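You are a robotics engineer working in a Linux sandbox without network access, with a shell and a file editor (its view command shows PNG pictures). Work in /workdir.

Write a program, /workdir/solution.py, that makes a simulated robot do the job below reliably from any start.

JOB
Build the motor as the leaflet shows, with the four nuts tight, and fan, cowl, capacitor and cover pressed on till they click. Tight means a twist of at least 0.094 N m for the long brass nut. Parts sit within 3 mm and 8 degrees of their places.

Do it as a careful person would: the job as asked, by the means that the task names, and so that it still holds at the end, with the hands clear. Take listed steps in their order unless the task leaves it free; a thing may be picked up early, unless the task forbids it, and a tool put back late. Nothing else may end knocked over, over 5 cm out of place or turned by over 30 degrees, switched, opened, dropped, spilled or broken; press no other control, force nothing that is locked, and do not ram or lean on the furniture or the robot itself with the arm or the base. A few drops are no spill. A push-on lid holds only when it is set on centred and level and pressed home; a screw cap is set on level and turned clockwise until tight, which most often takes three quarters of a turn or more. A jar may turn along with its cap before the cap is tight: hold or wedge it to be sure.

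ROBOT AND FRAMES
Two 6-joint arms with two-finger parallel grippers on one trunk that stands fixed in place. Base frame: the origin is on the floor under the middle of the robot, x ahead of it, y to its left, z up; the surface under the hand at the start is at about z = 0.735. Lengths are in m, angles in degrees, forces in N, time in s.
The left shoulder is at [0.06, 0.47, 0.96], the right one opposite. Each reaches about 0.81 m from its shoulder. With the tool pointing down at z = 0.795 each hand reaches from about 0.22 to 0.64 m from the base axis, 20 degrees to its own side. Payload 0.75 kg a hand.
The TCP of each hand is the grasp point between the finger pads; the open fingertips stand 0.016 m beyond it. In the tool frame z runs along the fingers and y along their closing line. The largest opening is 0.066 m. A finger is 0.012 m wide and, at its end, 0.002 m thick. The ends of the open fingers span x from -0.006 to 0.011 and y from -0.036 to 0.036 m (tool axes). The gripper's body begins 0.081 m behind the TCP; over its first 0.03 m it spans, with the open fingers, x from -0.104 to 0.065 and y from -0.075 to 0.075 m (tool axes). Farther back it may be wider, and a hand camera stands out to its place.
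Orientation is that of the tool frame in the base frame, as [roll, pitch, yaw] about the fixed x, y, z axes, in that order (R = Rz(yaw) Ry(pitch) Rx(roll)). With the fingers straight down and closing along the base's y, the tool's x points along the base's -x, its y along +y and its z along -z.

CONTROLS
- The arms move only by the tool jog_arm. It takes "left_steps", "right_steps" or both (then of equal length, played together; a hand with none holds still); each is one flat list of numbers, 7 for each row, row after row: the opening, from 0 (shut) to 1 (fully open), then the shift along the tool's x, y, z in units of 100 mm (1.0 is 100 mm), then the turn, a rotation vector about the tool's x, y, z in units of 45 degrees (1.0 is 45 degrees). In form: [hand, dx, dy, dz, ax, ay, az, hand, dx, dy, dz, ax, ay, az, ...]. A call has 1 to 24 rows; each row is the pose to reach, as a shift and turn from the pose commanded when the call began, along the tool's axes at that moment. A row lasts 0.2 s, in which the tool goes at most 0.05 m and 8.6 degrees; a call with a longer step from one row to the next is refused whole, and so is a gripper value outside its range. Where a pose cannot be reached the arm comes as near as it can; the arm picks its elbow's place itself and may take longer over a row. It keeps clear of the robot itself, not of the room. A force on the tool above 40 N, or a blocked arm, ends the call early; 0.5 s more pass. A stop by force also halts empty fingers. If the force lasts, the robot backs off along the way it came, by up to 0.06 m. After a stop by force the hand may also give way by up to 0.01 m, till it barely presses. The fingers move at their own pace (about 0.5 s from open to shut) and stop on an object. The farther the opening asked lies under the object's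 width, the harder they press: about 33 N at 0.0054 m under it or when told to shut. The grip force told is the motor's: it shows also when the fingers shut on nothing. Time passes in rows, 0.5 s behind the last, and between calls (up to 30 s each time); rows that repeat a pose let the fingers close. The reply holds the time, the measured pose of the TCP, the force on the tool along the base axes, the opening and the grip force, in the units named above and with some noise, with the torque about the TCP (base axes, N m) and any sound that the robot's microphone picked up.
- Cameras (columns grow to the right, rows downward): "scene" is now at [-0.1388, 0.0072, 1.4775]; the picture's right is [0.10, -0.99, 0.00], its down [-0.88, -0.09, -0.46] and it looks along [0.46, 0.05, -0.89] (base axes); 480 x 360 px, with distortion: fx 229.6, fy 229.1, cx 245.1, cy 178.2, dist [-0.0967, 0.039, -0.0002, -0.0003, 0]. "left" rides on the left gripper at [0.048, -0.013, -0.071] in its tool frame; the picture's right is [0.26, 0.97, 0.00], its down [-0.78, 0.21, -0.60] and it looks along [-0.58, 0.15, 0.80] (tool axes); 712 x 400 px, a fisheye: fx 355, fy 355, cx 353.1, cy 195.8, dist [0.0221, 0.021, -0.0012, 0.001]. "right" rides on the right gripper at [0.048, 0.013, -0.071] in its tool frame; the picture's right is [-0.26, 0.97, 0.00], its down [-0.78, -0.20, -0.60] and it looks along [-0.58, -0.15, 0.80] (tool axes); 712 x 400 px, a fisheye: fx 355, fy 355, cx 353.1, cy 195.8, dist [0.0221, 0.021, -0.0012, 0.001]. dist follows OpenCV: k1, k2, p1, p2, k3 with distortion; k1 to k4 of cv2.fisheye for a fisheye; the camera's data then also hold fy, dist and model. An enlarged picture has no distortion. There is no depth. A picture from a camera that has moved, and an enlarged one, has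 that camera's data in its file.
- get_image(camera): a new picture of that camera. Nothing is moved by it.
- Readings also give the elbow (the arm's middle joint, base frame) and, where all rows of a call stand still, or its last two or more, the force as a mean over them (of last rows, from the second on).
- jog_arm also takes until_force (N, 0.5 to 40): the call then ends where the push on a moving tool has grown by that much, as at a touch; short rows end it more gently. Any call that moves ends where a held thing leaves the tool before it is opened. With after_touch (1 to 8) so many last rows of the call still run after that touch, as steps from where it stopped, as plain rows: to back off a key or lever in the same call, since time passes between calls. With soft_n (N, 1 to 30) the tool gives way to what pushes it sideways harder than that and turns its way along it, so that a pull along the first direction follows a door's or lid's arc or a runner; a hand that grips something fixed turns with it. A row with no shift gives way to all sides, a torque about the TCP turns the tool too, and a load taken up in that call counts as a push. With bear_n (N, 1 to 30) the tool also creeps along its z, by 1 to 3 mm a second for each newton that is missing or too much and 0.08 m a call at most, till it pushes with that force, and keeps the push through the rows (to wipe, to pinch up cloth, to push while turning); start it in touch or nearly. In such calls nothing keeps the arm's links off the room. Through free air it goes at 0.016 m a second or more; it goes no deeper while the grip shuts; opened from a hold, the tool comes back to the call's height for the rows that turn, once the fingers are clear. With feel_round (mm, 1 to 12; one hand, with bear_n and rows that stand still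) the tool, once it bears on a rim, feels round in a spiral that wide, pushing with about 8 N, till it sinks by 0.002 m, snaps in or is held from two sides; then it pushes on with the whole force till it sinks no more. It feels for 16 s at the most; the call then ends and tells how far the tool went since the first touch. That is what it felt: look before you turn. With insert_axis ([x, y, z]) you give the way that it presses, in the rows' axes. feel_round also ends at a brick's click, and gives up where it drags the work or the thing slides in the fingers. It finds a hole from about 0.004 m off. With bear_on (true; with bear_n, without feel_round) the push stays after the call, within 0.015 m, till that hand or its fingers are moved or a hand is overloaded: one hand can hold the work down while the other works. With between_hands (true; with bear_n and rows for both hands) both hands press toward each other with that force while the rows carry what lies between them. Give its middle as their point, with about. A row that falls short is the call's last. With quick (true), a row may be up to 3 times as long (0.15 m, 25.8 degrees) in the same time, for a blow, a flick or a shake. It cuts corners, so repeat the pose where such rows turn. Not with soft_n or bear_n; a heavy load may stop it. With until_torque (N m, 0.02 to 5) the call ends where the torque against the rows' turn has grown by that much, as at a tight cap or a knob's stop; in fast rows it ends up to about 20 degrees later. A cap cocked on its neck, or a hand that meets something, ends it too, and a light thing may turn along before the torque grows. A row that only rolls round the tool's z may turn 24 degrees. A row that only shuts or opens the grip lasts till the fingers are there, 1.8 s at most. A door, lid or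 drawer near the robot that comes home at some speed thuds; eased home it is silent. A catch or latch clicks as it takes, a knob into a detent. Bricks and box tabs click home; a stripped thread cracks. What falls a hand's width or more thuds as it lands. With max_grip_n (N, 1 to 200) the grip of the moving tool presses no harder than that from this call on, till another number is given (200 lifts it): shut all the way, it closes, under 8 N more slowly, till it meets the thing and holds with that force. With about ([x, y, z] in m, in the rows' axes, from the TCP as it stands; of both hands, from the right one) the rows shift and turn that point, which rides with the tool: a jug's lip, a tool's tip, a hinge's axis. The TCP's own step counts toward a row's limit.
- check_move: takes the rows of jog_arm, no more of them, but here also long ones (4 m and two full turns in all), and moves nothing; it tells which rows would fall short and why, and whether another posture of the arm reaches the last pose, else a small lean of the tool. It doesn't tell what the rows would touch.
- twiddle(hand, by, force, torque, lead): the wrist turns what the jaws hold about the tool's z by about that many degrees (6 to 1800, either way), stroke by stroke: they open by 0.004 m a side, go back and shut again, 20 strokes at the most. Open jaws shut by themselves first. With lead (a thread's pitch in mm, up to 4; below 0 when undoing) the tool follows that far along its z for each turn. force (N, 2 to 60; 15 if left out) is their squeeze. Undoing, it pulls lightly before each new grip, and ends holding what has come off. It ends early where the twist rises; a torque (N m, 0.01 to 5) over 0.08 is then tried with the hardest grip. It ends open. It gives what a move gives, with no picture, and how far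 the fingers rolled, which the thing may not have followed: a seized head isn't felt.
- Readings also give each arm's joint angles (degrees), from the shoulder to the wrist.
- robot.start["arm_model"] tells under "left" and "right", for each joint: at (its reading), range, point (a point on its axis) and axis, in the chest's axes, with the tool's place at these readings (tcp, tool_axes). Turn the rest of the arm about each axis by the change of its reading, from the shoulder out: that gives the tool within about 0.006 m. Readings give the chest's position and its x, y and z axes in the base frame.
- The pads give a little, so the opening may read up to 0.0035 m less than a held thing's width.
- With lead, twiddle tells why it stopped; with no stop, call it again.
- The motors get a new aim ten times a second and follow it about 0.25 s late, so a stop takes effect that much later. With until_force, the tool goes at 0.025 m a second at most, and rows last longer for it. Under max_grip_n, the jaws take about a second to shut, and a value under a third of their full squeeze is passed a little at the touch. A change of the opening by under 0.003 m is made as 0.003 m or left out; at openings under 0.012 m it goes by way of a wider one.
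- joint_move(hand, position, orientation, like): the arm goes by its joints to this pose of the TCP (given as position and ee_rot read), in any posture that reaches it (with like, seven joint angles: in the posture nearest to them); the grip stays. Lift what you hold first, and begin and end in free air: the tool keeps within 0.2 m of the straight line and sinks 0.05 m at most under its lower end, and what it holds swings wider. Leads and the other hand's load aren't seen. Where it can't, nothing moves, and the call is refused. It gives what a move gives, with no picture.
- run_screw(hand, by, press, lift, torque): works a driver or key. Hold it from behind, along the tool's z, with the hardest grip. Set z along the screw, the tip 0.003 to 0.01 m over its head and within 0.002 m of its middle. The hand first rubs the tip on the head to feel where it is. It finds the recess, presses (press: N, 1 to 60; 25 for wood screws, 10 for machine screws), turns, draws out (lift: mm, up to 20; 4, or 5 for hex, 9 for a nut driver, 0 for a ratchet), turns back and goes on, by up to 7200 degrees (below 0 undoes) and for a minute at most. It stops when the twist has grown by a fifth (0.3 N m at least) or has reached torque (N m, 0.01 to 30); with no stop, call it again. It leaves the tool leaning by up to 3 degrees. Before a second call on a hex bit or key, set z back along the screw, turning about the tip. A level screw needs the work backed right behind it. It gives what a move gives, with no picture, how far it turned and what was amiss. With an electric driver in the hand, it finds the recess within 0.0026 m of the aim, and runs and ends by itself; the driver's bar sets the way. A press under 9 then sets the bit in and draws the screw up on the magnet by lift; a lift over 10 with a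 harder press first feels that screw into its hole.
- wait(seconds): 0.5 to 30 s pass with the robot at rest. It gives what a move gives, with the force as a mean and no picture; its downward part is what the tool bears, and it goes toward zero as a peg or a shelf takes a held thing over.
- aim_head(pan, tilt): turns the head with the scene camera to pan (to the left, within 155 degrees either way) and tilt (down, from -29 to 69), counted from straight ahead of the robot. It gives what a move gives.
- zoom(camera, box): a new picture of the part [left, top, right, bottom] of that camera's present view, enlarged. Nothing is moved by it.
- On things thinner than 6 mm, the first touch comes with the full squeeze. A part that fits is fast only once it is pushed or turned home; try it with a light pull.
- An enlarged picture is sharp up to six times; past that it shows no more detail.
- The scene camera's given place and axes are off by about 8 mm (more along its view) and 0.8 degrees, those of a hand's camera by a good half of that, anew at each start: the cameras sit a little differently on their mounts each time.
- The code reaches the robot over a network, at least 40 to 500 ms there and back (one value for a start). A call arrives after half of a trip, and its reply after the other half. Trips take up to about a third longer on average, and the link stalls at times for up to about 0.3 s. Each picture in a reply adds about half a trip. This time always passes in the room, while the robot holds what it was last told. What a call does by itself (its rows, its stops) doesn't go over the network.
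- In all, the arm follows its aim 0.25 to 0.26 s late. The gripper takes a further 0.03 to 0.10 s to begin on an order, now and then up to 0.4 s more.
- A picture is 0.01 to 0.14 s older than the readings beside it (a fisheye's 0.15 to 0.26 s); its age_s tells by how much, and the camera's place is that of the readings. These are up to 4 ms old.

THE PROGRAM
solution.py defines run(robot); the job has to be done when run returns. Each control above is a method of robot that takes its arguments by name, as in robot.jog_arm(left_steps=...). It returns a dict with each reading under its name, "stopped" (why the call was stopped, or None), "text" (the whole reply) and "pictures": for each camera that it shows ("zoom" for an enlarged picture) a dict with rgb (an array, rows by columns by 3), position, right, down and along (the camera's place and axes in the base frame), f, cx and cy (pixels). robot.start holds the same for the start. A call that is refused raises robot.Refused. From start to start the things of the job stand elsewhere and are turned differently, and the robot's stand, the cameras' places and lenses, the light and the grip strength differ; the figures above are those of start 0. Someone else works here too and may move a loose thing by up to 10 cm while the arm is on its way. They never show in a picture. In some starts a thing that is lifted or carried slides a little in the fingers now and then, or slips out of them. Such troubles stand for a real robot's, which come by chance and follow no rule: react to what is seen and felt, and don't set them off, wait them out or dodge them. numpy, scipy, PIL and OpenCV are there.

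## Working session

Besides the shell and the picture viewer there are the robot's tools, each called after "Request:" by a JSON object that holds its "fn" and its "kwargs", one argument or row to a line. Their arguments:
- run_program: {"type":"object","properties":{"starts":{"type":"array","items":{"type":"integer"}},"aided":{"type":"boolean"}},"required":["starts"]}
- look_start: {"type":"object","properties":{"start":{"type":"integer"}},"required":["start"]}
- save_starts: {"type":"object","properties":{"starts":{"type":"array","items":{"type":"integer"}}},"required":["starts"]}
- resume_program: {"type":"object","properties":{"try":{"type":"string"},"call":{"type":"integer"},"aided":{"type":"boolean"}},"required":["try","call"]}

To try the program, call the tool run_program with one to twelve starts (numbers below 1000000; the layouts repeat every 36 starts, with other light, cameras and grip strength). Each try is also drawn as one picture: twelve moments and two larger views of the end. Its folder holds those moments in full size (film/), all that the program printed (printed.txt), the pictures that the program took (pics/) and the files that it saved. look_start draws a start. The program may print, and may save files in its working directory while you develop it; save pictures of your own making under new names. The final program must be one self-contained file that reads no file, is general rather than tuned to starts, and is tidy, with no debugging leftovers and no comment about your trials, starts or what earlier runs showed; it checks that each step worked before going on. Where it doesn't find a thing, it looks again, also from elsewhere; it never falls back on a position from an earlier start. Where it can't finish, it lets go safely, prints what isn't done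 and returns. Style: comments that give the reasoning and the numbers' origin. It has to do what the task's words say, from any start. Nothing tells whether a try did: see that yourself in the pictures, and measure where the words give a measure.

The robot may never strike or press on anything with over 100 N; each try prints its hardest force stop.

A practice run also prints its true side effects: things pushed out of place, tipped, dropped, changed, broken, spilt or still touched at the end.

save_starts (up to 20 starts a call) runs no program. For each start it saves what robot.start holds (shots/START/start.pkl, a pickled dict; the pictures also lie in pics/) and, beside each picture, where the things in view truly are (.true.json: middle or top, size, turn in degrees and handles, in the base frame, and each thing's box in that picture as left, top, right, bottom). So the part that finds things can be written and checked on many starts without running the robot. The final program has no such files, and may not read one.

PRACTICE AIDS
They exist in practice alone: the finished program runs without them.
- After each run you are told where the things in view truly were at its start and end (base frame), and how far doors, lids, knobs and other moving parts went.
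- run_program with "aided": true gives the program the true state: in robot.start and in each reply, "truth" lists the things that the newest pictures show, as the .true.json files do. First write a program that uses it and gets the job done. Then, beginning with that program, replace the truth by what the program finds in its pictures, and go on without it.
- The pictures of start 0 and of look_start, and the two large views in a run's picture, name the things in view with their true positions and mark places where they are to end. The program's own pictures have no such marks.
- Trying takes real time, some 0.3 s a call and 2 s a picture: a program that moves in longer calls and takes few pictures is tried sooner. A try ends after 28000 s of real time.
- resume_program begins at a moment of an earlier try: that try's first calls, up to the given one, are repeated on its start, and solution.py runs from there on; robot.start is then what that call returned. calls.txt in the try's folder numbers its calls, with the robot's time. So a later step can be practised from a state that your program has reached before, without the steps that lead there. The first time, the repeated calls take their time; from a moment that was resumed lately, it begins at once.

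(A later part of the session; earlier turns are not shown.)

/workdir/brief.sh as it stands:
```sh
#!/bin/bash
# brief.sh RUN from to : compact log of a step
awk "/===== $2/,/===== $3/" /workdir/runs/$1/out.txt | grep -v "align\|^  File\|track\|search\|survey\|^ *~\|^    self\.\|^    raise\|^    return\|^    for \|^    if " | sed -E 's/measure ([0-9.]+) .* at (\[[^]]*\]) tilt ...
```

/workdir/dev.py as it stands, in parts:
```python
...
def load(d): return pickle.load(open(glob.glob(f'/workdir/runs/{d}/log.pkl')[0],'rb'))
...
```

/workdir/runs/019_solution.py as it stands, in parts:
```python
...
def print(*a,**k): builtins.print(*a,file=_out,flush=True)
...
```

Request:
{"fn": "run_program", "kwargs": {
  "starts": [20,21,22,23,24,25,26,27,28,29,30,31],
  "aided": true
}}

```text
start 20: the program ran to its end; ended at 2409 s after 1451 calls; force stops 0; side effects: none; picture: runs/020_start20/film.png
truly, at the start (base frame, m): wave spring middle [0.317, 0.06, 0.756], turned -90.0 degrees; small ball bearing middle [0.317, 0.12, 0.757], turned -90.0 degrees; small ball bearing middle [0.317, 0.18, 0.757], turned -90.0 degrees; small stator middle [0.428, 0.054, 0.783], turned 144.0 degrees; small rotor middle [0.457, 0.164, 0.81], turned 12.0 degrees; top end shield middle [0.611, 0.009, 0.754], turned -15.0 degrees; tie rod washer middle [0.312, -0.25, 0.756], turned -90.0 degrees; tie rod washer middle [0.312, -0.298, 0.756], turned -90.0 degrees; tie rod washer middle [0.312, -0.346, 0.756], turned -90.0 degrees; tie rod washer middle [0.312, -0.394, 0.756], turned -90.0 degrees; slinger ring middle [0.527, 0.18, 0.755], turned -90.0 degrees; long brass nut middle [0.276, -0.146, 0.756], turned 137.0 degrees; long brass nut middle [0.519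, -0.21, 0.756], turned 109.0 degrees; long brass nut middle [0.253, -0.228, 0.742], turned 144.0 degrees; long brass nut middle [0.589, -0.392, 0.756], turned 122.0 degrees; cooling fan middle [0.593, -0.251, 0.754], turned 163.0 degrees
truly, at the end (base frame, m): wave spring middle [0.441, -0.101, 0.79], turned -151.0 degrees; small ball bearing middle [0.442, -0.1, 0.855], turned -119.0 degrees; small ball bearing middle [0.442, -0.1, 0.794], turned 152.0 degrees; small stator middle [0.442, -0.101, 0.825], turned 92.0 degrees; small rotor middle [0.442, -0.1, 0.828], turned 92.0 degrees; top end shield middle [0.442, -0.101, 0.863], turned -179.0 degrees; tie rod washer middle [0.47, -0.073, 0.868], turned -41.0 degrees; tie rod washer middle [0.414, -0.13, 0.868], turned -45.0 degrees; tie rod washer middle [0.413, -0.073, 0.868], turned -44.0 degrees; tie rod washer middle [0.47, -0.128, 0.868], turned -52.0 degrees; slinger ring middle [0.442, -0.1, 0.877], turned 166.0 degrees; long brass nut middle [0.414, -0.129, 0.877], turned 61.0 degrees; long brass nut middle [0.253, -0.228, 0.742], turned 144.0 degrees; long brass nut middle [0.413, -0.073, 0.877], turned 103.0 degrees; cooling fan middle [0.442, -0.1, 0.888], turned -177.0 degrees; fan cowl middle [0.442, -0.101, 0.884], turned 90.0 degrees
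  t=1814 no nut is to be had
  t=1828 no nut is to be had
  t=1843 no nut is to be had
  t=1856 no nut is to be had
  t=1870 no nut is to be had
FAILED nuts Trouble('no nut is to be had')
spri 170, bear 256, stat 330, roto 405, bear 466, shie 589, wash 836, ring 1925, fan 2012, cowl 2123, cove 2213, capa 2397
calls 1452 real 5866 cpu 269

start 21: the program ran to its end; ended at 2839 s after 1362 calls; force stops 0; side effects: none; picture: runs/020_start21/film.png
truly, at the start (base frame, m): wave spring middle [0.367, 0.26, 0.756], turned -90.0 degrees; small ball bearing middle [0.367, 0.32, 0.757], turned -90.0 degrees; small ball bearing middle [0.367, 0.38, 0.757], turned -90.0 degrees; small stator middle [0.519, 0.275, 0.783], turned 130.0 degrees; small rotor middle [0.438, 0.445, 0.81], turned -118.0 degrees; top end shield middle [0.346, 0.094, 0.759], turned 66.0 degrees; tie rod washer middle [0.362, -0.05, 0.756], turned -90.0 degrees; tie rod washer middle [0.362, -0.098, 0.756], turned -90.0 degrees; tie rod washer middle [0.362, -0.146, 0.756], turned -90.0 degrees; tie rod washer middle [0.362, -0.194, 0.756], turned -90.0 degrees; long brass nut middle [0.305, -0.056, 0.741], turned 138.0 degrees; long brass nut middle [0.536, -0.156, 0.756], turned 130.0 degrees; long brass nut middle [0.57, 0.087, 0.756], turned -101.0 degrees; long brass nut middle [0.605, -0.06, 0.756], turned 34.0 degrees; cooling fan middle [0.653, 0.146, 0.752], turned -6.0 degrees; fan cowl middle [0.393, -0.26, 0.763], turned -179.0 degrees
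truly, at the end (base frame, m): wave spring middle [0.492, 0.1, 0.79], turned -61.0 degrees; small ball bearing middle [0.492, 0.101, 0.794], turned -158.0 degrees; small ball bearing middle [0.492, 0.101, 0.855], turned 174.0 degrees; small stator middle [0.492, 0.101, 0.825], turned 151.0 degrees; small rotor middle [0.492, 0.101, 0.828], turned -172.0 degrees; top end shield middle [0.492, 0.1, 0.863], turned 89.0 degrees; tie rod washer middle [0.521, 0.127, 0.868], turned -123.0 degrees; tie rod washer middle [0.464, 0.073, 0.868], turned -100.0 degrees; tie rod washer middle [0.465, 0.129, 0.868], turned -84.0 degrees; tie rod washer middle [0.519, 0.071, 0.868], turned -1.0 degrees; long brass nut middle [0.305, -0.056, 0.741], turned 138.0 degrees; long brass nut middle [0.52, 0.128, 0.877], turned 66.0 degrees; long brass nut middle [0.464, 0.129, 0.877], turned 8.0 degrees; long brass nut middle [0.463, 0.073, 0.877], turned -43.0 degrees; cooling fan middle [0.492, 0.101, 0.888], turned 53.0 degrees; fan cowl middle [0.492, 0.1, 0.884], turned -46.0 degrees
  t=2190 no nut is to be had
  t=2211 no nut is to be had
  t=2230 no nut is to be had
  t=2249 no nut is to be had
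  t=2268 no nut is to be had
FAILED nuts Trouble('no nut is to be had')
spri 205, bear 347, stat 436, roto 508, bear 575, shie 640, wash 959, ring 2338, fan 2449, cowl 2565, cove 2692, capa 2826
calls 1363 real 6294 cpu 265

start 22: the program ran to its end; ended at 2892 s after 1532 calls; force stops 0; side effects: none; picture: runs/020_start22/film.png
truly, at the start (base frame, m): wave spring middle [0.367, 0.11, 0.756], turned -90.0 degrees; small ball bearing middle [0.367, 0.17, 0.757], turned -90.0 degrees; small ball bearing middle [0.367, 0.23, 0.757], turned -90.0 degrees; small stator middle [0.595, -0.064, 0.783], turned 73.0 degrees; small rotor middle [0.354, 0.328, 0.81], turned 52.0 degrees; top end shield middle [0.608, 0.131, 0.759], turned -90.0 degrees; tie rod washer middle [0.362, -0.2, 0.756], turned -90.0 degrees; tie rod washer middle [0.362, -0.248, 0.756], turned -90.0 degrees; tie rod washer middle [0.362, -0.296, 0.756], turned -90.0 degrees; tie rod washer middle [0.362, -0.344, 0.756], turned -90.0 degrees; slinger ring middle [0.577, 0.23, 0.755], turned -90.0 degrees; long brass nut middle [0.629, -0.399, 0.756], turned -131.0 degrees; long brass nut middle [0.345, -0.125, 0.756], turned -7.0 degrees; long brass nut middle [0.441, -0.235, 0.756], turned -164.0 degrees; long brass nut middle [0.288, -0.294, 0.741], turned 89.0 degrees; cooling fan middle [0.357, 0.0, 0.754], turned 92.0 degrees
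truly, at the end (base frame, m): wave spring middle [0.495, -0.05, 0.79], turned -152.0 degrees; small ball bearing middle [0.495, -0.05, 0.794], turned 154.0 degrees; small ball bearing middle [0.495, -0.05, 0.855], turned 148.0 degrees; small stator middle [0.495, -0.05, 0.825], turned 81.0 degrees; small rotor middle [0.495, -0.05, 0.828], turned -60.0 degrees; top end shield middle [0.495, -0.05, 0.863], turned -179.0 degrees; tie rod washer middle [0.522, -0.022, 0.868], turned 145.0 degrees; tie rod washer middle [0.468, -0.079, 0.868], turned -52.0 degrees; tie rod washer middle [0.466, -0.022, 0.868], turned 106.0 degrees; tie rod washer middle [0.523, -0.077, 0.868], turned 165.0 degrees; slinger ring middle [0.495, -0.05, 0.877], turned 170.0 degrees; long brass nut middle [0.466, -0.022, 0.877], turned -130.0 degrees; long brass nut middle [0.467, -0.078, 0.877], turned 138.0 degrees; long brass nut middle [0.523, -0.077, 0.877], turned -167.0 degrees; cooling fan middle [0.495, -0.05, 0.888], turned 78.0 degrees; fan cowl middle [0.495, -0.05, 0.884], turned -76.0 degrees
  t=236 the bearing has shifted in the fingers
spri 166, bear 271, stat 343, roto 425, bear 499, shie 568, wash 826, nuts 2338, ring 2399, fan 2497, cowl 2594, cove 2694, capa 2882
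calls 1533 real 7111 cpu 290

start 23: the program ran to its end; ended at 2962 s after 1476 calls; force stops 0; side effects: none; picture: runs/020_start23/film.png
truly, at the start (base frame, m): wave spring middle [0.317, 0.16, 0.756], turned -90.0 degrees; small ball bearing middle [0.317, 0.22, 0.757], turned -90.0 degrees; small ball bearing middle [0.317, 0.28, 0.757], turned -90.0 degrees; small stator middle [0.269, 0.074, 0.783], turned -111.0 degrees; small rotor middle [0.451, 0.368, 0.81], turned -85.0 degrees; top end shield middle [0.574, -0.001, 0.759], turned -55.0 degrees; tie rod washer middle [0.312, -0.15, 0.756], turned -90.0 degrees; tie rod washer middle [0.312, -0.198, 0.756], turned -90.0 degrees; tie rod washer middle [0.312, -0.246, 0.756], turned -90.0 degrees; tie rod washer middle [0.312, -0.294, 0.756], turned -90.0 degrees; slinger ring middle [0.527, 0.28, 0.755], turned -90.0 degrees; long brass nut middle [0.256, -0.011, 0.741], turned 168.0 degrees; long brass nut middle [0.317, -0.393, 0.756], turned 166.0 degrees; long brass nut middle [0.583, -0.122, 0.756], turned 12.0 degrees; cooling fan middle [0.41, -0.188, 0.754], turned -88.0 degrees; fan cowl middle [0.499, -0.154, 0.763], turned -59.0 degrees
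truly, at the end (base frame, m): wave spring middle [0.443, 0.0, 0.79], turned 35.0 degrees; small ball bearing middle [0.443, 0.0, 0.855], turned -34.0 degrees; small ball bearing middle [0.443, 0.0, 0.794], turned 28.0 degrees; small stator middle [0.443, 0.0, 0.825], turned -103.0 degrees; top end shield middle [0.443, 0.0, 0.863], turned 0.0 degrees; tie rod washer middle [0.472, 0.027, 0.868], turned 139.0 degrees; tie rod washer middle [0.415, -0.029, 0.868], turned -38.0 degrees; tie rod washer middle [0.416, 0.028, 0.868], turned -169.0 degrees; tie rod washer middle [0.471, -0.028, 0.868], turned 147.0 degrees; slinger ring middle [0.443, 0.0, 0.877], turned -101.0 degrees; long brass nut middle [0.256, -0.011, 0.741], turned 168.0 degrees; long brass nut middle [0.416, 0.028, 0.877], turned 44.0 degrees; long brass nut middle [0.416, -0.028, 0.877], turned -49.0 degrees; cooling fan middle [0.443, 0.0, 0.888], turned -112.0 degrees; fan cowl middle [0.443, 0.0, 0.884], turned -45.0 degrees; white capacitor middle [0.443, 0.072, 0.781], turned 176.0 degrees
  t=266 the bearing has shifted in the fingers
  t=296 something is in the left hand's way
  t=2240 no nut is to be had
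  t=2266 no nut is to be had
  t=2290 no nut is to be had
  t=2315 no nut is to be had
  t=2340 no nut is to be had
FAILED nuts Trouble('no nut is to be had')
spri 170, bear 408, stat 472, roto 547, bear 621, shie 695, wash 1045, ring 2406, fan 2520, cowl 2651, cove 2762, capa 2951
calls 1477 real 6442 cpu 328

start 24: the program ran to its end; ended at 3213 s after 1534 calls; force stops 0; side effects: none; picture: runs/020_start24/film.png
truly, at the start (base frame, m): wave spring middle [0.317, 0.16, 0.756], turned -90.0 degrees; small ball bearing middle [0.317, 0.22, 0.757], turned -90.0 degrees; small ball bearing middle [0.317, 0.28, 0.757], turned -90.0 degrees; small stator middle [0.592, -0.078, 0.783], turned 173.0 degrees; small rotor middle [0.325, 0.333, 0.81], turned -132.0 degrees; top end shield middle [0.558, 0.215, 0.759], turned 171.0 degrees; tie rod washer middle [0.312, -0.15, 0.756], turned -90.0 degrees; tie rod washer middle [0.312, -0.198, 0.756], turned -90.0 degrees; tie rod washer middle [0.312, -0.246, 0.756], turned -90.0 degrees; tie rod washer middle [0.312, -0.294, 0.756], turned -90.0 degrees; slinger ring middle [0.527, 0.28, 0.755], turned -90.0 degrees; long brass nut middle [0.555, -0.228, 0.756], turned 8.0 degrees; long brass nut middle [0.577, -0.006, 0.756], turned -86.0 degrees; long brass nut middle [0.38, -0.339, 0.756], turned 101.0 degrees; cooling fan middle [0.605, -0.264, 0.751], turned 97.0 degrees; fan cowl middle [0.316, -0.026, 0.763], turned 76.0 degrees
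truly, at the end (base frame, m): wave spring middle [0.44, 0.0, 0.79], turned 30.0 degrees; small ball bearing middle [0.441, 0.001, 0.794], turned 150.0 degrees; small ball bearing middle [0.44, 0.0, 0.855], turned 180.0 degrees; small stator middle [0.441, 0.0, 0.825], turned -135.0 degrees; small rotor middle [0.44, 0.0, 0.828], turned 177.0 degrees; top end shield middle [0.441, 0.0, 0.863], turned 180.0 degrees; tie rod washer middle [0.468, -0.028, 0.868], turned -167.0 degrees; tie rod washer middle [0.469, 0.028, 0.868], turned 146.0 degrees; tie rod washer middle [0.413, -0.028, 0.868], turned -38.0 degrees; slinger ring middle [0.441, 0.0, 0.877], turned -136.0 degrees; long brass nut middle [0.469, 0.028, 0.877], turned 51.0 degrees; long brass nut middle [0.413, 0.028, 0.877], turned -149.0 degrees; long brass nut middle [0.469, -0.028, 0.877], turned -110.0 degrees; long brass nut middle [0.413, -0.028, 0.877], turned 19.0 degrees; cooling fan middle [0.44, 0.0, 0.888], turned 140.0 degrees; fan cowl middle [0.441, 0.0, 0.884], turned 90.0 degrees
spri 185, bear 269, stat 347, roto 426, bear 503, shie 573, wash 927, nuts 2663, ring 2752, fan 2872, cowl 2992, cove 3086, capa 3201
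calls 1535 real 7807 cpu 246

start 25: the program ran to its end; ended at 2646 s after 1545 calls; force stops 0; side effects: none; picture: runs/020_start25/film.png
truly, at the start (base frame, m): wave spring middle [0.317, 0.06, 0.756], turned -90.0 degrees; small ball bearing middle [0.317, 0.12, 0.757], turned -90.0 degrees; small ball bearing middle [0.317, 0.18, 0.757], turned -90.0 degrees; small stator middle [0.419, 0.108, 0.783], turned -106.0 degrees; small rotor middle [0.575, 0.259, 0.81], turned -127.0 degrees; top end shield middle [0.57, 0.107, 0.759], turned -159.0 degrees; tie rod washer middle [0.312, -0.25, 0.756], turned -90.0 degrees; tie rod washer middle [0.312, -0.298, 0.756], turned -90.0 degrees; tie rod washer middle [0.312, -0.346, 0.756], turned -90.0 degrees; tie rod washer middle [0.312, -0.394, 0.756], turned -90.0 degrees; slinger ring middle [0.527, 0.18, 0.755], turned -90.0 degrees; long brass nut middle [0.312, -0.216, 0.756], turned 76.0 degrees; long brass nut middle [0.354, -0.467, 0.756], turned 44.0 degrees; long brass nut middle [0.315, -0.462, 0.756], turned -163.0 degrees; cooling fan middle [0.586, -0.264, 0.754], turned -68.0 degrees; fan cowl middle [0.31, -0.135, 0.763], turned 160.0 degrees
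truly, at the end (base frame, m): wave spring middle [0.439, -0.101, 0.79], turned -89.0 degrees; small ball bearing middle [0.439, -0.101, 0.855], turned -120.0 degrees; small ball bearing middle [0.439, -0.101, 0.794], turned 29.0 degrees; small stator middle [0.44, -0.101, 0.825], turned -75.0 degrees; small rotor middle [0.439, -0.101, 0.828], turned 127.0 degrees; top end shield middle [0.44, -0.101, 0.863], turned 90.0 degrees; tie rod washer middle [0.467, -0.129, 0.868], turned -53.0 degrees; tie rod washer middle [0.468, -0.073, 0.868], turned 139.0 degrees; tie rod washer middle [0.412, -0.13, 0.868], turned -38.0 degrees; tie rod washer middle [0.411, -0.073, 0.868], turned -39.0 degrees; slinger ring middle [0.439, -0.101, 0.877], turned 168.0 degrees; long brass nut middle [0.468, -0.073, 0.877], turned -15.0 degrees; long brass nut middle [0.412, -0.129, 0.877], turned 10.0 degrees; long brass nut middle [0.412, -0.073, 0.877], turned -133.0 degrees; fan cowl middle [0.44, -0.101, 0.884], turned 153.0 degrees; white capacitor middle [0.44, -0.029, 0.781], turned 42.0 degrees
  t=229 the bearing has shifted in the fingers
spri 159, bear 294, stat 364, roto 445, bear 504, shie 573, wash 839, nuts 2204, ring 2266, fan 2342, cowl 2423, cove 2524, capa 2636
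calls 1546 real 6316 cpu 263

start 26: the program ran to its end; ended at 3333 s after 1718 calls; force stops 0; side effects: none; picture: runs/020_start26/film.png
truly, at the start (base frame, m): wave spring middle [0.317, 0.16, 0.756], turned -90.0 degrees; small ball bearing middle [0.317, 0.22, 0.757], turned -90.0 degrees; small ball bearing middle [0.317, 0.28, 0.757], turned -90.0 degrees; small stator middle [0.476, 0.159, 0.783], turned -114.0 degrees; small rotor middle [0.573, 0.345, 0.81], turned 143.0 degrees; top end shield middle [0.307, -0.051, 0.759], turned -32.0 degrees; tie rod washer middle [0.312, -0.15, 0.756], turned -90.0 degrees; tie rod washer middle [0.312, -0.198, 0.756], turned -90.0 degrees; tie rod washer middle [0.312, -0.246, 0.756], turned -90.0 degrees; tie rod washer middle [0.312, -0.294, 0.756], turned -90.0 degrees; slinger ring middle [0.527, 0.28, 0.755], turned -90.0 degrees; long brass nut middle [0.562, 0.055, 0.756], turned 142.0 degrees; long brass nut middle [0.296, -0.381, 0.756], turned 97.0 degrees; long brass nut middle [0.292, -0.349, 0.756], turned -33.0 degrees; long brass nut middle [0.459, -0.166, 0.756], turned -122.0 degrees; cooling fan middle [0.545, -0.193, 0.754], turned -49.0 degrees
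truly, at the end (base frame, m): wave spring middle [0.445, 0.001, 0.79], turned 22.0 degrees; small ball bearing middle [0.446, 0.0, 0.794], turned 29.0 degrees; small ball bearing middle [0.446, 0.001, 0.855], turned -33.0 degrees; small stator middle [0.445, 0.001, 0.825], turned -164.0 degrees; small rotor middle [0.446, 0.0, 0.828], turned 127.0 degrees; top end shield middle [0.445, 0.0, 0.863], turned 0.0 degrees; tie rod washer middle [0.473, 0.028, 0.868], turned 139.0 degrees; tie rod washer middle [0.417, -0.028, 0.868], turned -38.0 degrees; tie rod washer middle [0.417, 0.029, 0.868], turned 172.0 degrees; tie rod washer middle [0.474, -0.028, 0.868], turned 163.0 degrees; slinger ring middle [0.446, 0.001, 0.877], turned -92.0 degrees; long brass nut middle [0.473, 0.029, 0.877], turned 136.0 degrees; long brass nut middle [0.417, 0.029, 0.877], turned -15.0 degrees; long brass nut middle [0.473, -0.027, 0.877], turned -129.0 degrees; long brass nut middle [0.417, -0.027, 0.877], turned -167.0 degrees; cooling fan middle [0.446, 0.0, 0.888], turned -28.0 degrees
  t=348 the stator is not where it was
  t=434 the rotor is not where it was
  t=585 the rotor is not where it was
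  t=738 no rotor is to be seen
spri 263, bear 332, stat 422, roto 948, bear 1012, shie 1074, wash 1298, nuts 2789, ring 2839, fan 2930, cowl 3034, cove 3118, capa 3323
calls 1719 real 7350 cpu 565

start 27: the program ran to its end; ended at 2883 s after 1467 calls; force stops 0; side effects: none; picture: runs/020_start27/film.png
truly, at the start (base frame, m): wave spring middle [0.317, 0.11, 0.756], turned -90.0 degrees; small ball bearing middle [0.317, 0.17, 0.757], turned -90.0 degrees; small ball bearing middle [0.317, 0.23, 0.757], turned -90.0 degrees; small stator middle [0.426, 0.144, 0.783], turned -23.0 degrees; small rotor middle [0.551, 0.311, 0.81], turned 83.0 degrees; top end shield middle [0.587, 0.24, 0.759], turned 176.0 degrees; tie rod washer middle [0.312, -0.2, 0.756], turned -90.0 degrees; tie rod washer middle [0.312, -0.248, 0.756], turned -90.0 degrees; tie rod washer middle [0.312, -0.296, 0.756], turned -90.0 degrees; tie rod washer middle [0.312, -0.344, 0.756], turned -90.0 degrees; slinger ring middle [0.527, 0.23, 0.755], turned -90.0 degrees; long brass nut middle [0.405, -0.284, 0.756], turned 137.0 degrees; long brass nut middle [0.546, -0.002, 0.756], turned 137.0 degrees; long brass nut middle [0.313, -0.119, 0.756], turned -125.0 degrees; cooling fan middle [0.494, -0.215, 0.754], turned 38.0 degrees; fan cowl middle [0.61, -0.238, 0.76], turned -121.0 degrees
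truly, at the end (base frame, m): wave spring middle [0.445, -0.049, 0.79], turned -169.0 degrees; small ball bearing middle [0.445, -0.049, 0.794], turned 152.0 degrees; small ball bearing middle [0.446, -0.049, 0.855], turned 147.0 degrees; small stator middle [0.445, -0.049, 0.825], turned -111.0 degrees; small rotor middle [0.446, -0.049, 0.828], turned -50.0 degrees; top end shield middle [0.445, -0.049, 0.863], turned 90.0 degrees; tie rod washer middle [0.473, -0.021, 0.868], turned -29.0 degrees; tie rod washer middle [0.417, -0.021, 0.868], turned -39.0 degrees; tie rod washer middle [0.417, -0.077, 0.868], turned -42.0 degrees; tie rod washer middle [0.473, -0.077, 0.868], turned -179.0 degrees; slinger ring middle [0.445, -0.049, 0.877], turned -83.0 degrees; long brass nut middle [0.563, -0.053, 0.756], turned 50.0 degrees; long brass nut middle [0.473, -0.021, 0.879], turned 112.0 degrees; long brass nut middle [0.546, -0.002, 0.756], turned 137.0 degrees; long brass nut middle [0.417, -0.078, 0.879], turned 102.0 degrees; cooling fan middle [0.446, -0.049, 0.888], turned 48.0 degrees
  t=343 the stator has shifted in the fingers
  t=374 something is in the left hand's way
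  t=1398 the fingers missed the nut
  t=1475 the fingers missed the nut
  t=1555 the fingers missed the nut
  t=1717 the fingers missed the nut
  t=1823 the fingers missed the nut
FAILED nuts Trouble('the fingers missed the nut')
  t=2006 the cowl is not where it was
  t=2154 the cover has shifted in the fingers
  t=2380 the capacitor has shifted in the fingers
  t=2578 the capacitor does not go in
  t=2710 the capacitor has shifted in the fingers
  t=2776 the capacitor has shifted in the fingers
spri 186, bear 268, stat 486, roto 605, bear 681, shie 763, wash 1019, ring 1901, fan 1991, cowl 2115, cove 2207, capa 2872
calls 1468 real 6428 cpu 321

start 28: the program ran to its end; ended at 3034 s after 1367 calls; force stops 0; side effects: none; picture: runs/020_start28/film.png
truly, at the start (base frame, m): wave spring middle [0.367, 0.01, 0.756], turned -90.0 degrees; small ball bearing middle [0.367, 0.07, 0.757], turned -90.0 degrees; small ball bearing middle [0.367, 0.13, 0.757], turned -90.0 degrees; small stator middle [0.489, 0.033, 0.783], turned -78.0 degrees; small rotor middle [0.514, 0.175, 0.81], turned 140.0 degrees; top end shield middle [0.663, 0.155, 0.753], turned -95.0 degrees; tie rod washer middle [0.362, -0.3, 0.756], turned -90.0 degrees; tie rod washer middle [0.362, -0.348, 0.756], turned -90.0 degrees; tie rod washer middle [0.362, -0.396, 0.756], turned -90.0 degrees; tie rod washer middle [0.362, -0.444, 0.756], turned -90.0 degrees; slinger ring middle [0.577, 0.13, 0.755], turned -90.0 degrees; long brass nut middle [0.336, -0.034, 0.756], turned 49.0 degrees; long brass nut middle [0.419, -0.256, 0.756], turned -11.0 degrees; long brass nut middle [0.444, -0.292, 0.756], turned 3.0 degrees; cooling fan middle [0.599, -0.519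, 0.754], turned 155.0 degrees; fan cowl middle [0.526, -0.393, 0.763], turned 112.0 degrees
truly, at the end (base frame, m): wave spring middle [0.491, -0.15, 0.79], turned -120.0 degrees; small ball bearing middle [0.491, -0.15, 0.855], turned -120.0 degrees; small ball bearing middle [0.491, -0.15, 0.794], turned 150.0 degrees; small stator middle [0.491, -0.15, 0.825], turned -133.0 degrees; small rotor middle [0.491, -0.15, 0.828], turned -158.0 degrees; top end shield middle [0.491, -0.151, 0.863], turned 180.0 degrees; tie rod washer middle [0.519, -0.123, 0.868], turned -57.0 degrees; tie rod washer middle [0.518, -0.178, 0.868], turned -53.0 degrees; tie rod washer middle [0.462, -0.122, 0.868], turned -46.0 degrees; tie rod washer middle [0.463, -0.179, 0.868], turned -53.0 degrees; slinger ring middle [0.49, -0.15, 0.877], turned -112.0 degrees; long brass nut middle [0.519, -0.122, 0.877], turned -14.0 degrees; long brass nut middle [0.602, -0.076, 0.756], turned -73.0 degrees; long brass nut middle [0.463, -0.122, 0.877], turned -22.0 degrees; long brass nut middle [0.463, -0.178, 0.877], turned -64.0 degrees; cooling fan middle [0.491, -0.15, 0.888], turned -165.0 degrees
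  t=2060 the fingers missed the nut
  t=2112 no nut is to be had
  t=2192 no nut is to be had
  t=2269 no nut is to be had
  t=2359 no nut is to be had
FAILED nuts Trouble('no nut is to be had')
  t=2631 the cowl has slipped out of the fingers
spri 213, bear 287, stat 357, roto 466, bear 534, shie 676, wash 937, ring 2520, fan 2604, cowl 2729, cove 2899, capa 3022
calls 1368 real 7036 cpu 600

start 29: the program ran to its end; ended at 3936 s after 1859 calls; force stops 0; side effects: none; picture: runs/020_start29/film.png
truly, at the start (base frame, m): wave spring middle [0.317, 0.06, 0.756], turned -90.0 degrees; small ball bearing middle [0.317, 0.12, 0.757], turned -90.0 degrees; small ball bearing middle [0.317, 0.18, 0.757], turned -90.0 degrees; small stator middle [0.613, 0.103, 0.779], turned 61.0 degrees; small rotor middle [0.507, 0.258, 0.81], turned 35.0 degrees; top end shield middle [0.561, -0.014, 0.759], turned -144.0 degrees; tie rod washer middle [0.312, -0.25, 0.756], turned -90.0 degrees; tie rod washer middle [0.312, -0.298, 0.756], turned -90.0 degrees; tie rod washer middle [0.312, -0.346, 0.756], turned -90.0 degrees; tie rod washer middle [0.312, -0.394, 0.756], turned -90.0 degrees; slinger ring middle [0.527, 0.18, 0.755], turned -90.0 degrees; long brass nut middle [0.569, -0.467, 0.756], turned -33.0 degrees; long brass nut middle [0.5, -0.261, 0.756], turned -20.0 degrees; long brass nut middle [0.429, -0.253, 0.756], turned -72.0 degrees; cooling fan middle [0.289, -0.193, 0.754], turned 177.0 degrees; fan cowl middle [0.585, -0.4, 0.763], turned -133.0 degrees
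truly, at the end (base frame, m): wave spring middle [0.445, -0.101, 0.79], turned 30.0 degrees; small ball bearing middle [0.446, -0.101, 0.855], turned -119.0 degrees; small ball bearing middle [0.445, -0.101, 0.794], turned 151.0 degrees; small stator middle [0.445, -0.101, 0.825], turned 46.0 degrees; small rotor middle [0.446, -0.101, 0.828], turned -85.0 degrees; top end shield middle [0.445, -0.101, 0.863], turned -179.0 degrees; tie rod washer middle [0.473, -0.072, 0.868], turned -39.0 degrees; tie rod washer middle [0.418, -0.13, 0.868], turned -46.0 degrees; tie rod washer middle [0.417, -0.073, 0.868], turned -44.0 degrees; tie rod washer middle [0.312, -0.394, 0.756], turned -90.0 degrees; slinger ring middle [0.446, -0.101, 0.877], turned 168.0 degrees; long brass nut middle [0.472, -0.072, 0.877], turned 11.0 degrees; long brass nut middle [0.416, -0.073, 0.877], turned -3.0 degrees; long brass nut middle [0.417, -0.129, 0.877], turned -106.0 degrees; cooling fan middle [0.446, -0.101, 0.888], turned -154.0 degrees; fan cowl middle [0.445, -0.101, 0.884], turned -102.0 degrees
  t=355 the stator has slipped out of the fingers
  t=880 the washer has shifted in the fingers
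  t=982 the washer is not where it was
  t=1076 no washer is to be seen
  t=1188 no washer is to be seen
  t=1297 no washer is to be seen
  t=1408 no washer is to be seen
FAILED washers Trouble('no washer is to be seen')
  t=2893 the fingers missed the nut
  t=3132 the nut has not stayed in its place
  t=3237 the nut is not where it was
  t=3341 no nut is to be seen
  t=3441 no nut is to be seen
FAILED nuts Trouble('no nut is to be seen')
spri 212, bear 290, stat 537, roto 606, bear 671, shie 752, ring 3503, fan 3596, cowl 3699, cove 3787, capa 3926
calls 1860 real 8229 cpu 532

start 30: the program ran to its end; ended at 2830 s after 1588 calls; force stops 0; side effects: none; picture: runs/020_start30/film.png
truly, at the start (base frame, m): wave spring middle [0.317, 0.26, 0.756], turned -90.0 degrees; small ball bearing middle [0.317, 0.32, 0.757], turned -90.0 degrees; small ball bearing middle [0.317, 0.38, 0.757], turned -90.0 degrees; small stator middle [0.296, 0.194, 0.783], turned 107.0 degrees; small rotor middle [0.456, 0.411, 0.81], turned 41.0 degrees; top end shield middle [0.486, 0.275, 0.759], turned 167.0 degrees; tie rod washer middle [0.312, -0.05, 0.756], turned -90.0 degrees; tie rod washer middle [0.312, -0.098, 0.756], turned -90.0 degrees; tie rod washer middle [0.312, -0.146, 0.756], turned -90.0 degrees; tie rod washer middle [0.312, -0.194, 0.756], turned -90.0 degrees; slinger ring middle [0.527, 0.38, 0.755], turned -90.0 degrees; long brass nut middle [0.249, -0.122, 0.742], turned 99.0 degrees; long brass nut middle [0.411, -0.159, 0.756], turned -79.0 degrees; long brass nut middle [0.29, 0.063, 0.756], turned 1.0 degrees; long brass nut middle [0.561, -0.148, 0.756], turned -151.0 degrees; cooling fan middle [0.551, 0.025, 0.754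], turned -25.0 degrees
truly, at the end (base frame, m): wave spring middle [0.444, 0.099, 0.79], turned 118.0 degrees; small ball bearing middle [0.444, 0.099, 0.855], turned -117.0 degrees; small ball bearing middle [0.444, 0.099, 0.794], turned -152.0 degrees; small stator middle [0.445, 0.1, 0.825], turned 144.0 degrees; small rotor middle [0.444, 0.099, 0.828], turned 11.0 degrees; top end shield middle [0.444, 0.099, 0.863], turned 179.0 degrees; tie rod washer middle [0.473, 0.127, 0.868], turned -132.0 degrees; tie rod washer middle [0.416, 0.071, 0.868], turned 148.0 degrees; tie rod washer middle [0.417, 0.127, 0.868], turned -98.0 degrees; tie rod washer middle [0.472, 0.071, 0.868], turned 177.0 degrees; slinger ring middle [0.444, 0.099, 0.877], turned -136.0 degrees; long brass nut middle [0.472, 0.071, 0.877], turned -172.0 degrees; long brass nut middle [0.416, 0.128, 0.877], turned 176.0 degrees; long brass nut middle [0.472, 0.127, 0.877], turned -28.0 degrees; long brass nut middle [0.416, 0.072, 0.877], turned 149.0 degrees; cooling fan middle [0.444, 0.099, 0.888], turned -20.0 degrees
spri 143, bear 201, stat 272, roto 329, bear 404, shie 464, wash 728, nuts 2260, ring 2321, fan 2424, cowl 2536, cove 2627, capa 2819
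calls 1589 real 6859 cpu 342

start 31: the program ran to its end; ended at 2741 s after 1526 calls; force stops 0; side effects: none; picture: runs/020_start31/film.png
truly, at the start (base frame, m): wave spring middle [0.317, 0.21, 0.756], turned -90.0 degrees; small ball bearing middle [0.317, 0.27, 0.757], turned -90.0 degrees; small ball bearing middle [0.317, 0.33, 0.757], turned -90.0 degrees; small stator middle [0.448, 0.216, 0.783], turned -123.0 degrees; small rotor middle [0.471, 0.42, 0.81], turned 141.0 degrees; top end shield middle [0.562, 0.25, 0.759], turned -115.0 degrees; tie rod washer middle [0.312, -0.1, 0.756], turned -90.0 degrees; tie rod washer middle [0.312, -0.148, 0.756], turned -90.0 degrees; tie rod washer middle [0.312, -0.196, 0.756], turned -90.0 degrees; tie rod washer middle [0.312, -0.244, 0.756], turned -90.0 degrees; slinger ring middle [0.527, 0.33, 0.755], turned -90.0 degrees; long brass nut middle [0.54, 0.011, 0.756], turned 66.0 degrees; long brass nut middle [0.437, -0.1, 0.756], turned 126.0 degrees; long brass nut middle [0.573, -0.28, 0.756], turned 40.0 degrees; long brass nut middle [0.268, -0.101, 0.756], turned -79.0 degrees; cooling fan middle [0.574, 0.078, 0.754], turned -57.0 degrees
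truly, at the end (base frame, m): wave spring middle [0.444, 0.049, 0.79], turned 11.0 degrees; small ball bearing middle [0.444, 0.048, 0.855], turned -30.0 degrees; small ball bearing middle [0.444, 0.049, 0.794], turned 38.0 degrees; small stator middle [0.444, 0.049, 0.825], turned -169.0 degrees; small rotor middle [0.444, 0.048, 0.828], turned 95.0 degrees; top end shield middle [0.444, 0.048, 0.863], turned 179.0 degrees; tie rod washer middle [0.473, 0.076, 0.868], turned -157.0 degrees; tie rod washer middle [0.416, 0.02, 0.868], turned -39.0 degrees; tie rod washer middle [0.417, 0.077, 0.868], turned -160.0 degrees; tie rod washer middle [0.472, 0.02, 0.868], turned -2.0 degrees; slinger ring middle [0.444, 0.049, 0.877], turned -121.0 degrees; long brass nut middle [0.416, 0.077, 0.877], turned 167.0 degrees; long brass nut middle [0.416, 0.021, 0.877], turned -4.0 degrees; long brass nut middle [0.472, 0.076, 0.877], turned -19.0 degrees; cooling fan middle [0.444, 0.048, 0.888], turned -43.0 degrees; fan cowl middle [0.444, 0.048, 0.884], turned 30.0 degrees
spri 183, bear 283, stat 340, roto 400, bear 464, shie 518, wash 782, nuts 2220, ring 2285, fan 2392, cowl 2482, cove 2578, capa 2730
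calls 1527 real 6361 cpu 326
```

```bash
cd /workdir && cat > tmp/t9.py <<'EOF'
import pickle,numpy as np
for s in (24,25):
    log,notes=pickle.load(open(f'runs/020_start{s}/log.pkl','rb'))
    D={}; t=0
    for m,k,r in log[1:]:
        dt=r.get('time_s',t)-t; t=r.get('time_s',t)
        d=D.setdefault(m,[0,0,0]); d[0]+=1; d[1]+=r['real']; d[2]+=dt
    print(s,{k:np.round(v).tolist() for k,v in D.items()})
EOF
python3 - < tmp/t9.py; for r in 20 21 23 28 29; do echo == $r; grep "survey: missing" runs/020_start$r/out.txt | tail -n 1 | cut -c1-330; done; ./brief.sh 020_start27 nuts slinger 100 | cut -c1-1500 | head -40
```

```text
24 {'joint_move': [2.0, 2.0, 4.0], 'aim_head': [1.0, 1.0, 2.0], 'wait': [34.0, 52.0, 55.0], 'get_image': [1.0, 1.0, 0.0], 'zoom': [330.0, 937.0, 0.0], 'jog_arm': [1166.0, 6435.0, 3152.0]}
25 {'joint_move': [2.0, 3.0, 3.0], 'aim_head': [1.0, 1.0, 1.0], 'wait': [34.0, 31.0, 42.0], 'get_image': [1.0, 2.0, 0.0], 'zoom': [338.0, 732.0, 0.0], 'jog_arm': [1169.0, 5137.0, 2600.0]}
== 20
survey: missing [] [('cowl', [133, -34, 0], 0), ('cover', [49, -260, 0], 2), ('fan', [152, -151, 0], 0), ('capac', [-14, -230, 0], 1), ('nut', [-194, -136, -6], 90), ('sling', [85, 280, 6], 0)]
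== 21
survey: missing [] [('cowl', [-12, -374, 0], 0), ('cover', [142, -317, 0], 3), ('fan', [157, 46, -1], 23), ('capac', [0, -225, 0], 0), ('nut', [-180, -162, -6], 90), ('sling', [85, 280, 6], 0)]
== 23
survey: missing [] [('cowl', [58, -154, 0], 0), ('cover', [127, -315, 0], 3), ('fan', [-32, -188, 0], 0), ('capac', [-156, -335, 0], 1), ('nut', [-194, -13, -6], 89), ('sling', [85, 280, 6], 0)]
== 28
survey: missing [] [('cowl', [47, -259, 0], 1), ('cover', [-186, -320, -3], 29), ('capac', [-72, -299, 0], 0), ('nut', [110, 73, 0], 0)]
== 29
survey: missing ['nut', 'washer'] [('cowl', [144, -301, 0], 0), ('cover', [-50, -330, 0], 2), ('fan', [-153, -93, 0], 0), ('capac', [-82, -172, 0], 1), ('sling', [85, 280, 6], 0)]
===== nuts t=1019 call 510
plan t=1019 nut right lean 20 head 53 cost 1.0|L [(0.75)] [-0.6 0.2 -0.2] at [ -37.2 -234.3 -0.3] tilt 1.3
plan t=1031 nut right lean 20 head 53 cost 1.0|G [-0.5 0.6 -1.1] w 12.1 force 32.9|m 0.7 [ -37.4 -231.5 31.7] 0.8
carry nut right lean 20 head 52 cost 0.0|m 0.8 [ 25.4 27.5 164.0] 1.5|m 0.8 [ 27.9 28.1 136.7 ] 0.5|sink [ 28.8 28.2 131.0] s0.4 F0.9 2.0 0.6|sink [ 28.5 27.8 127.3] s0.3 F0.2 1.9 7.9|m 0.8 [ 28.1 27.7 127.1] 1.1
touch t=1080 nut right lean 25 head 82 cost 1.0|m 0.8 [ 28.4 27.9 127.1 ] 0.4|stroke z 127.1 [13.9 13.9] [0.0 0.2 0.4] [-2.3, -4.3, -1.2] [0.13, 0.02, 0.0]|stroke z 126.9 [13.6 12.1] [-2.1 -0.4 2.5] [-7.6, -7.3, 1.1] [0.07, 0.09, 0.0]|stroke z 126.8 [12.1 12.1] [-0.7 0.2 2.6] [-4.2, -4.1, 0.5] [0.14, 0.06, 0.0]|stroke z 126.6 [12.1 12.1] [-0.9 0.0 3.0] [-4.0, -6.3, 1.6] [0.08, 0.07, 0.0]|stroke z 126.4 [12.1 12.1] [-2.0 -0.3 3.8] [-4.8, -7.0, 0.2] [0.06, 0.09, 0.0]|stroke z 126.3 [12.1 12.1] [-1.4 -0.1 3.9] [-5.1, -7.2, 0.7] [0.05, -0.01, 0.0]|stroke z 126.1 [12.1 12.1] [-0.6 0.1 2.9] [-3.8, -5.0, -0.6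] [0.12, 0.08, 0.0]|stroke z 125.9 [12.1 12.1] [-1.4 0.0 3.2] [-3.8, -5.7, -0.5] [0.08, -0.02, 0.0]|stroke z 125.8 [12.1 12.1] [-1.2 -0.2 2.6] [-3.5, -4.2, -1.5] [0.06, 0.07, 0.0]|stroke z 125.6 [12.1 12.1] [-0.8 0.3 2.8] [-5.7, -6.3, 0.5] [0.01, 0.07, 0.0]|stroke z 125.4 [12.1 12.1] [-1.0 0.2 3.6] [-4.8, -6.8, 0.8] [0.1, 0.04, 0.0]|stroke z 125.3 [12.1 12.1] [-0.6 0.1 2.9] [-5.3, -7.2, -0.4] [0.07, 0.06, 0.0]|m 0.8 [ 27.9 28.1 124.8] 0.2|stroke z 125.0 [12.1 12.1] [-1.1 -0.0 2.6] [-5.1, -7.1, 0.8] [0.09, 0.03, 0.0]|stroke z 124.8 [12.1 12.1] [-1.1 0.0 2.5] [-3.2, -5.2, -1.3] [0.1, -0.05, 0.0]|stroke z 124.6 [12.1 12.1] [-0.7 -0.0 3.0] [-4.2, -6.9, 0.7] [0.08, 0.01, 0.0]|stroke z 124.5 [12.1 12.1] [-0.8 -0.1 2.7] [-5.4, -6.9, 0.1] [0.06, 0.09, 0.0]|stroke z 124.3 [12.1 12.1] [-0.3 0.2 3.3 ] [-4.2, -5.2, -0.3] [0.07, 0.02, 0.0]|stroke z 124.1 [12.1 12.1] [0.0 0.1 3.6] [-3.8, -4.3
plan t=1291 nut right lean 0 head 45 cost 0.0|L [(0.73)] [-0.1 0.4 -0. ] at [-128.9 -68.7 -0.0] tilt 0.8
plan t=1304 nut right lean 0 head 45 cost 0.0|G [ 0.2 1.2 -0.0] w 12.1 force 33.1|m 0.7 [-132.4 -66.7 31.0] 0.9
carry nut right lean 0 head 45 cost 0.0|m 0.7 [-28.2 -30.6 165.6] 0.8|m 0.7 [-27.7 -28.0 134.0] 2.0|sink [-27.7 -27.4 128.1] s0.1 F1.3 1.1 1.6|m 0.7 [-28.1 -27.9 126.9] 0.2
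touch t=1365 nut right lean 0 head 75 cost 0.1|m 0.8 [-28.2 -27.9 127.0] 0.4|stroke z 127.0 [13.9 13.9] [-0.4 -0.0 0.5] [0.4, 1.2, -3.9] [0.08, -0.07, 0.0]|stroke z 126.8 [13.6 13.6] [1.4 0.3 3.5] [4.7, 5.8, 1.5] [-0.19, -0.01, 0.0]
t=1398 the fingers missed the nut|m 0.7 [-28.4 -27.8 126.7] 0.6
touch t=1435 nut right lean 0 head 75 cost 0.1|m 0.7 [-28.4 -27.9 126.6] 0.6|stroke z 126.7 [13.9 13.9] [-1.9 -0.6 0.4] [-0.3, 1.6, -4.6] [-0.05, 0.08, 0.0]|stroke z 126.5 [13.6 13.6] [0.6 0.1 3.8] [3.5, 5.5, 1.8] [-0.14, 0.0, 0.0]
t=1475 the fingers missed the nut|m 0.8 [-28.4 -27.8 126.4] 0.8
touch t=1509 nut right lean 0 head 75 cost 0.1|m 0.7 [-28.4 -27.9 126.3] 0.5|stroke z 126.3 [13.9 13.9] [-0.7 -0.2 0.5] [1.5, 3.4, -4.9] [-0.01, -0.14, 0.0]|stroke z 126.2 [12.1 12.1] [2.4 0.3 4.5] [3.4, 3.0, 0.4] [0.09, -0.11, 0.0]
t=1555 the fingers missed the nut|m 0.8 [-28.3 -28.0 125.9 ] 0.4
touch t=1592 nut right lean 0 head 75 cost 0.1|m 0.8 [-28.4 -27.9 125.9] 0.5|stroke z 126.0 [12.1 12.1] [-1.6 -0.3 -0.0] [-0.2, 1.6, -2.6] [0.1, -0.03, 0.0]|stroke z 125.8 [12.1 12.1] [1.6 0.2 4.2] [2.6, 3.7, 1.1] [0.04, -0.17, 0.0]|stroke z 125.6 [12.1 12.1] [2.0 0.4 3.3] [6.1, 7.2, -1.3] [0.14, -0.09, 0.0]|stroke z 125.5 [12.1 12.1] [ 0.4 -0.0 3.5] [3.6, 4.4, -1.7] [-0.07, -0.08, 0.0]|stroke z 125.3 [12.1 12.1] [-0.1 -0.1 3.6] [3.0, 3.7, -1.4] [-0.09, -0.06, 0.0]|stroke z 125.1 [12.1 12.1] [2.2 0.3 3.5] [4.1, 4.8, -4.1] [0.13, -0.17, 0.0]|stroke z 125.0 [12.1 12.1] [0.8 0.2 3.7] [7.2, 7.6, -0.4] [-0.09, -0.02, 0.0]|stroke z 124.8 [12.1 12.1] [2.0 0.4 3.8] [7.0, 6.9, 0.1] [-0.06, 0.0, 0.0]|stroke z 124.6 [12.1 12.1] [1.0 0.1 3.3] [5.2, 6.6, -0.2] [-0.07, -0.06, 0.0]|stroke z 124.5 [12.1 12.1] [1.8 0.3 4.4] [3.9, 4.0, -3.9] [0.05, -0.15, 0.0]|stroke z 124.3 [12.1 12.1] [2.2 0.1 4.2 ] [3.1, 3.2, -2.4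] [0.07, -0.17, 0.0]|stroke z 124.1 [12.1 12.1] [1.0 0.0 3.7] [7.4, 7.8, 0.0] [-0.11, 0.01, 0.0]|m 0.9 [-28.4 -27.9 124.3] 0.5|stroke z 124.2 [12.1 12.1] [2.6 1.0 4.1] [4.9, 4.7, 0.9] [0.05, -0.09, 0.0]|stroke z 124.0 [12.1 12.1] [1.0 0.6 3.9] [6.1, 5.8, 0.0] [-0.09, 0.0, 0.0]
t=1717 the fingers missed the nut|m 0.8 [-28.3 -27.7 123.6] 0.8
touch t=1750 nut right lean 0 head 76 cost 0.1|m 0.8 [-28.4 -27.9 123.5] 0.5|stroke z 123.5 [12.1 12.1] [-1.3 -0.0 0.9] [3.8, 3.9, -2.4] [-0.08, 0.0, 0.0]|stroke z 123.4 [12.1 12.1] [1.1 0.8 3.9] [5.7, 6.7, -0.4] [-0.1, 0.04, 0.0]|stroke z 123.2 [12.1 12.1] [0.5 0.4 3.7] [3.4, 2.9, -0.9] [0.01, -0.09, 0.0]|stroke z 123.0 [12.1 12.1] [0.9 0.6 3.3] [2.7, 3.7, -0.4] [0.04, -0.09, 0.0]|stroke z 122.9 [12.1 12.1] [0.5 0.6 3.1] [5.4, 7.1, 0.4] [-0.06, -0.04, 0.0]|! jog_arm {'stopped in row 3 (right hand)': 'the held thing left the tool; the commanded pose is now|stroke z 122.7 [12.1 0. ] [2.3 1.5 7. ] [1.6, 2.6, -1.4] [0.04, 0.0, 0.0]|m 0.9 [-28.6 -27.9 123.1] 0.5
t=1823 the fingers missed the nut|FAILED nuts Trouble('the fingers missed the nut')|Traceback (most recent call last):|strokes = self.persist(lambda attempt: self.screw_on(goal, attempt))|strokes = self.persist(lambda attempt: self.screw_on(goal, attempt))|tight = self.stroke(plan, z, -2 * MM * UP if starting else pull - LEAD * UP, 4 if near or stalled el|<run_path>.Trouble: the fingers missed the nut||===== slinger ring t=1839 call 871|
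```

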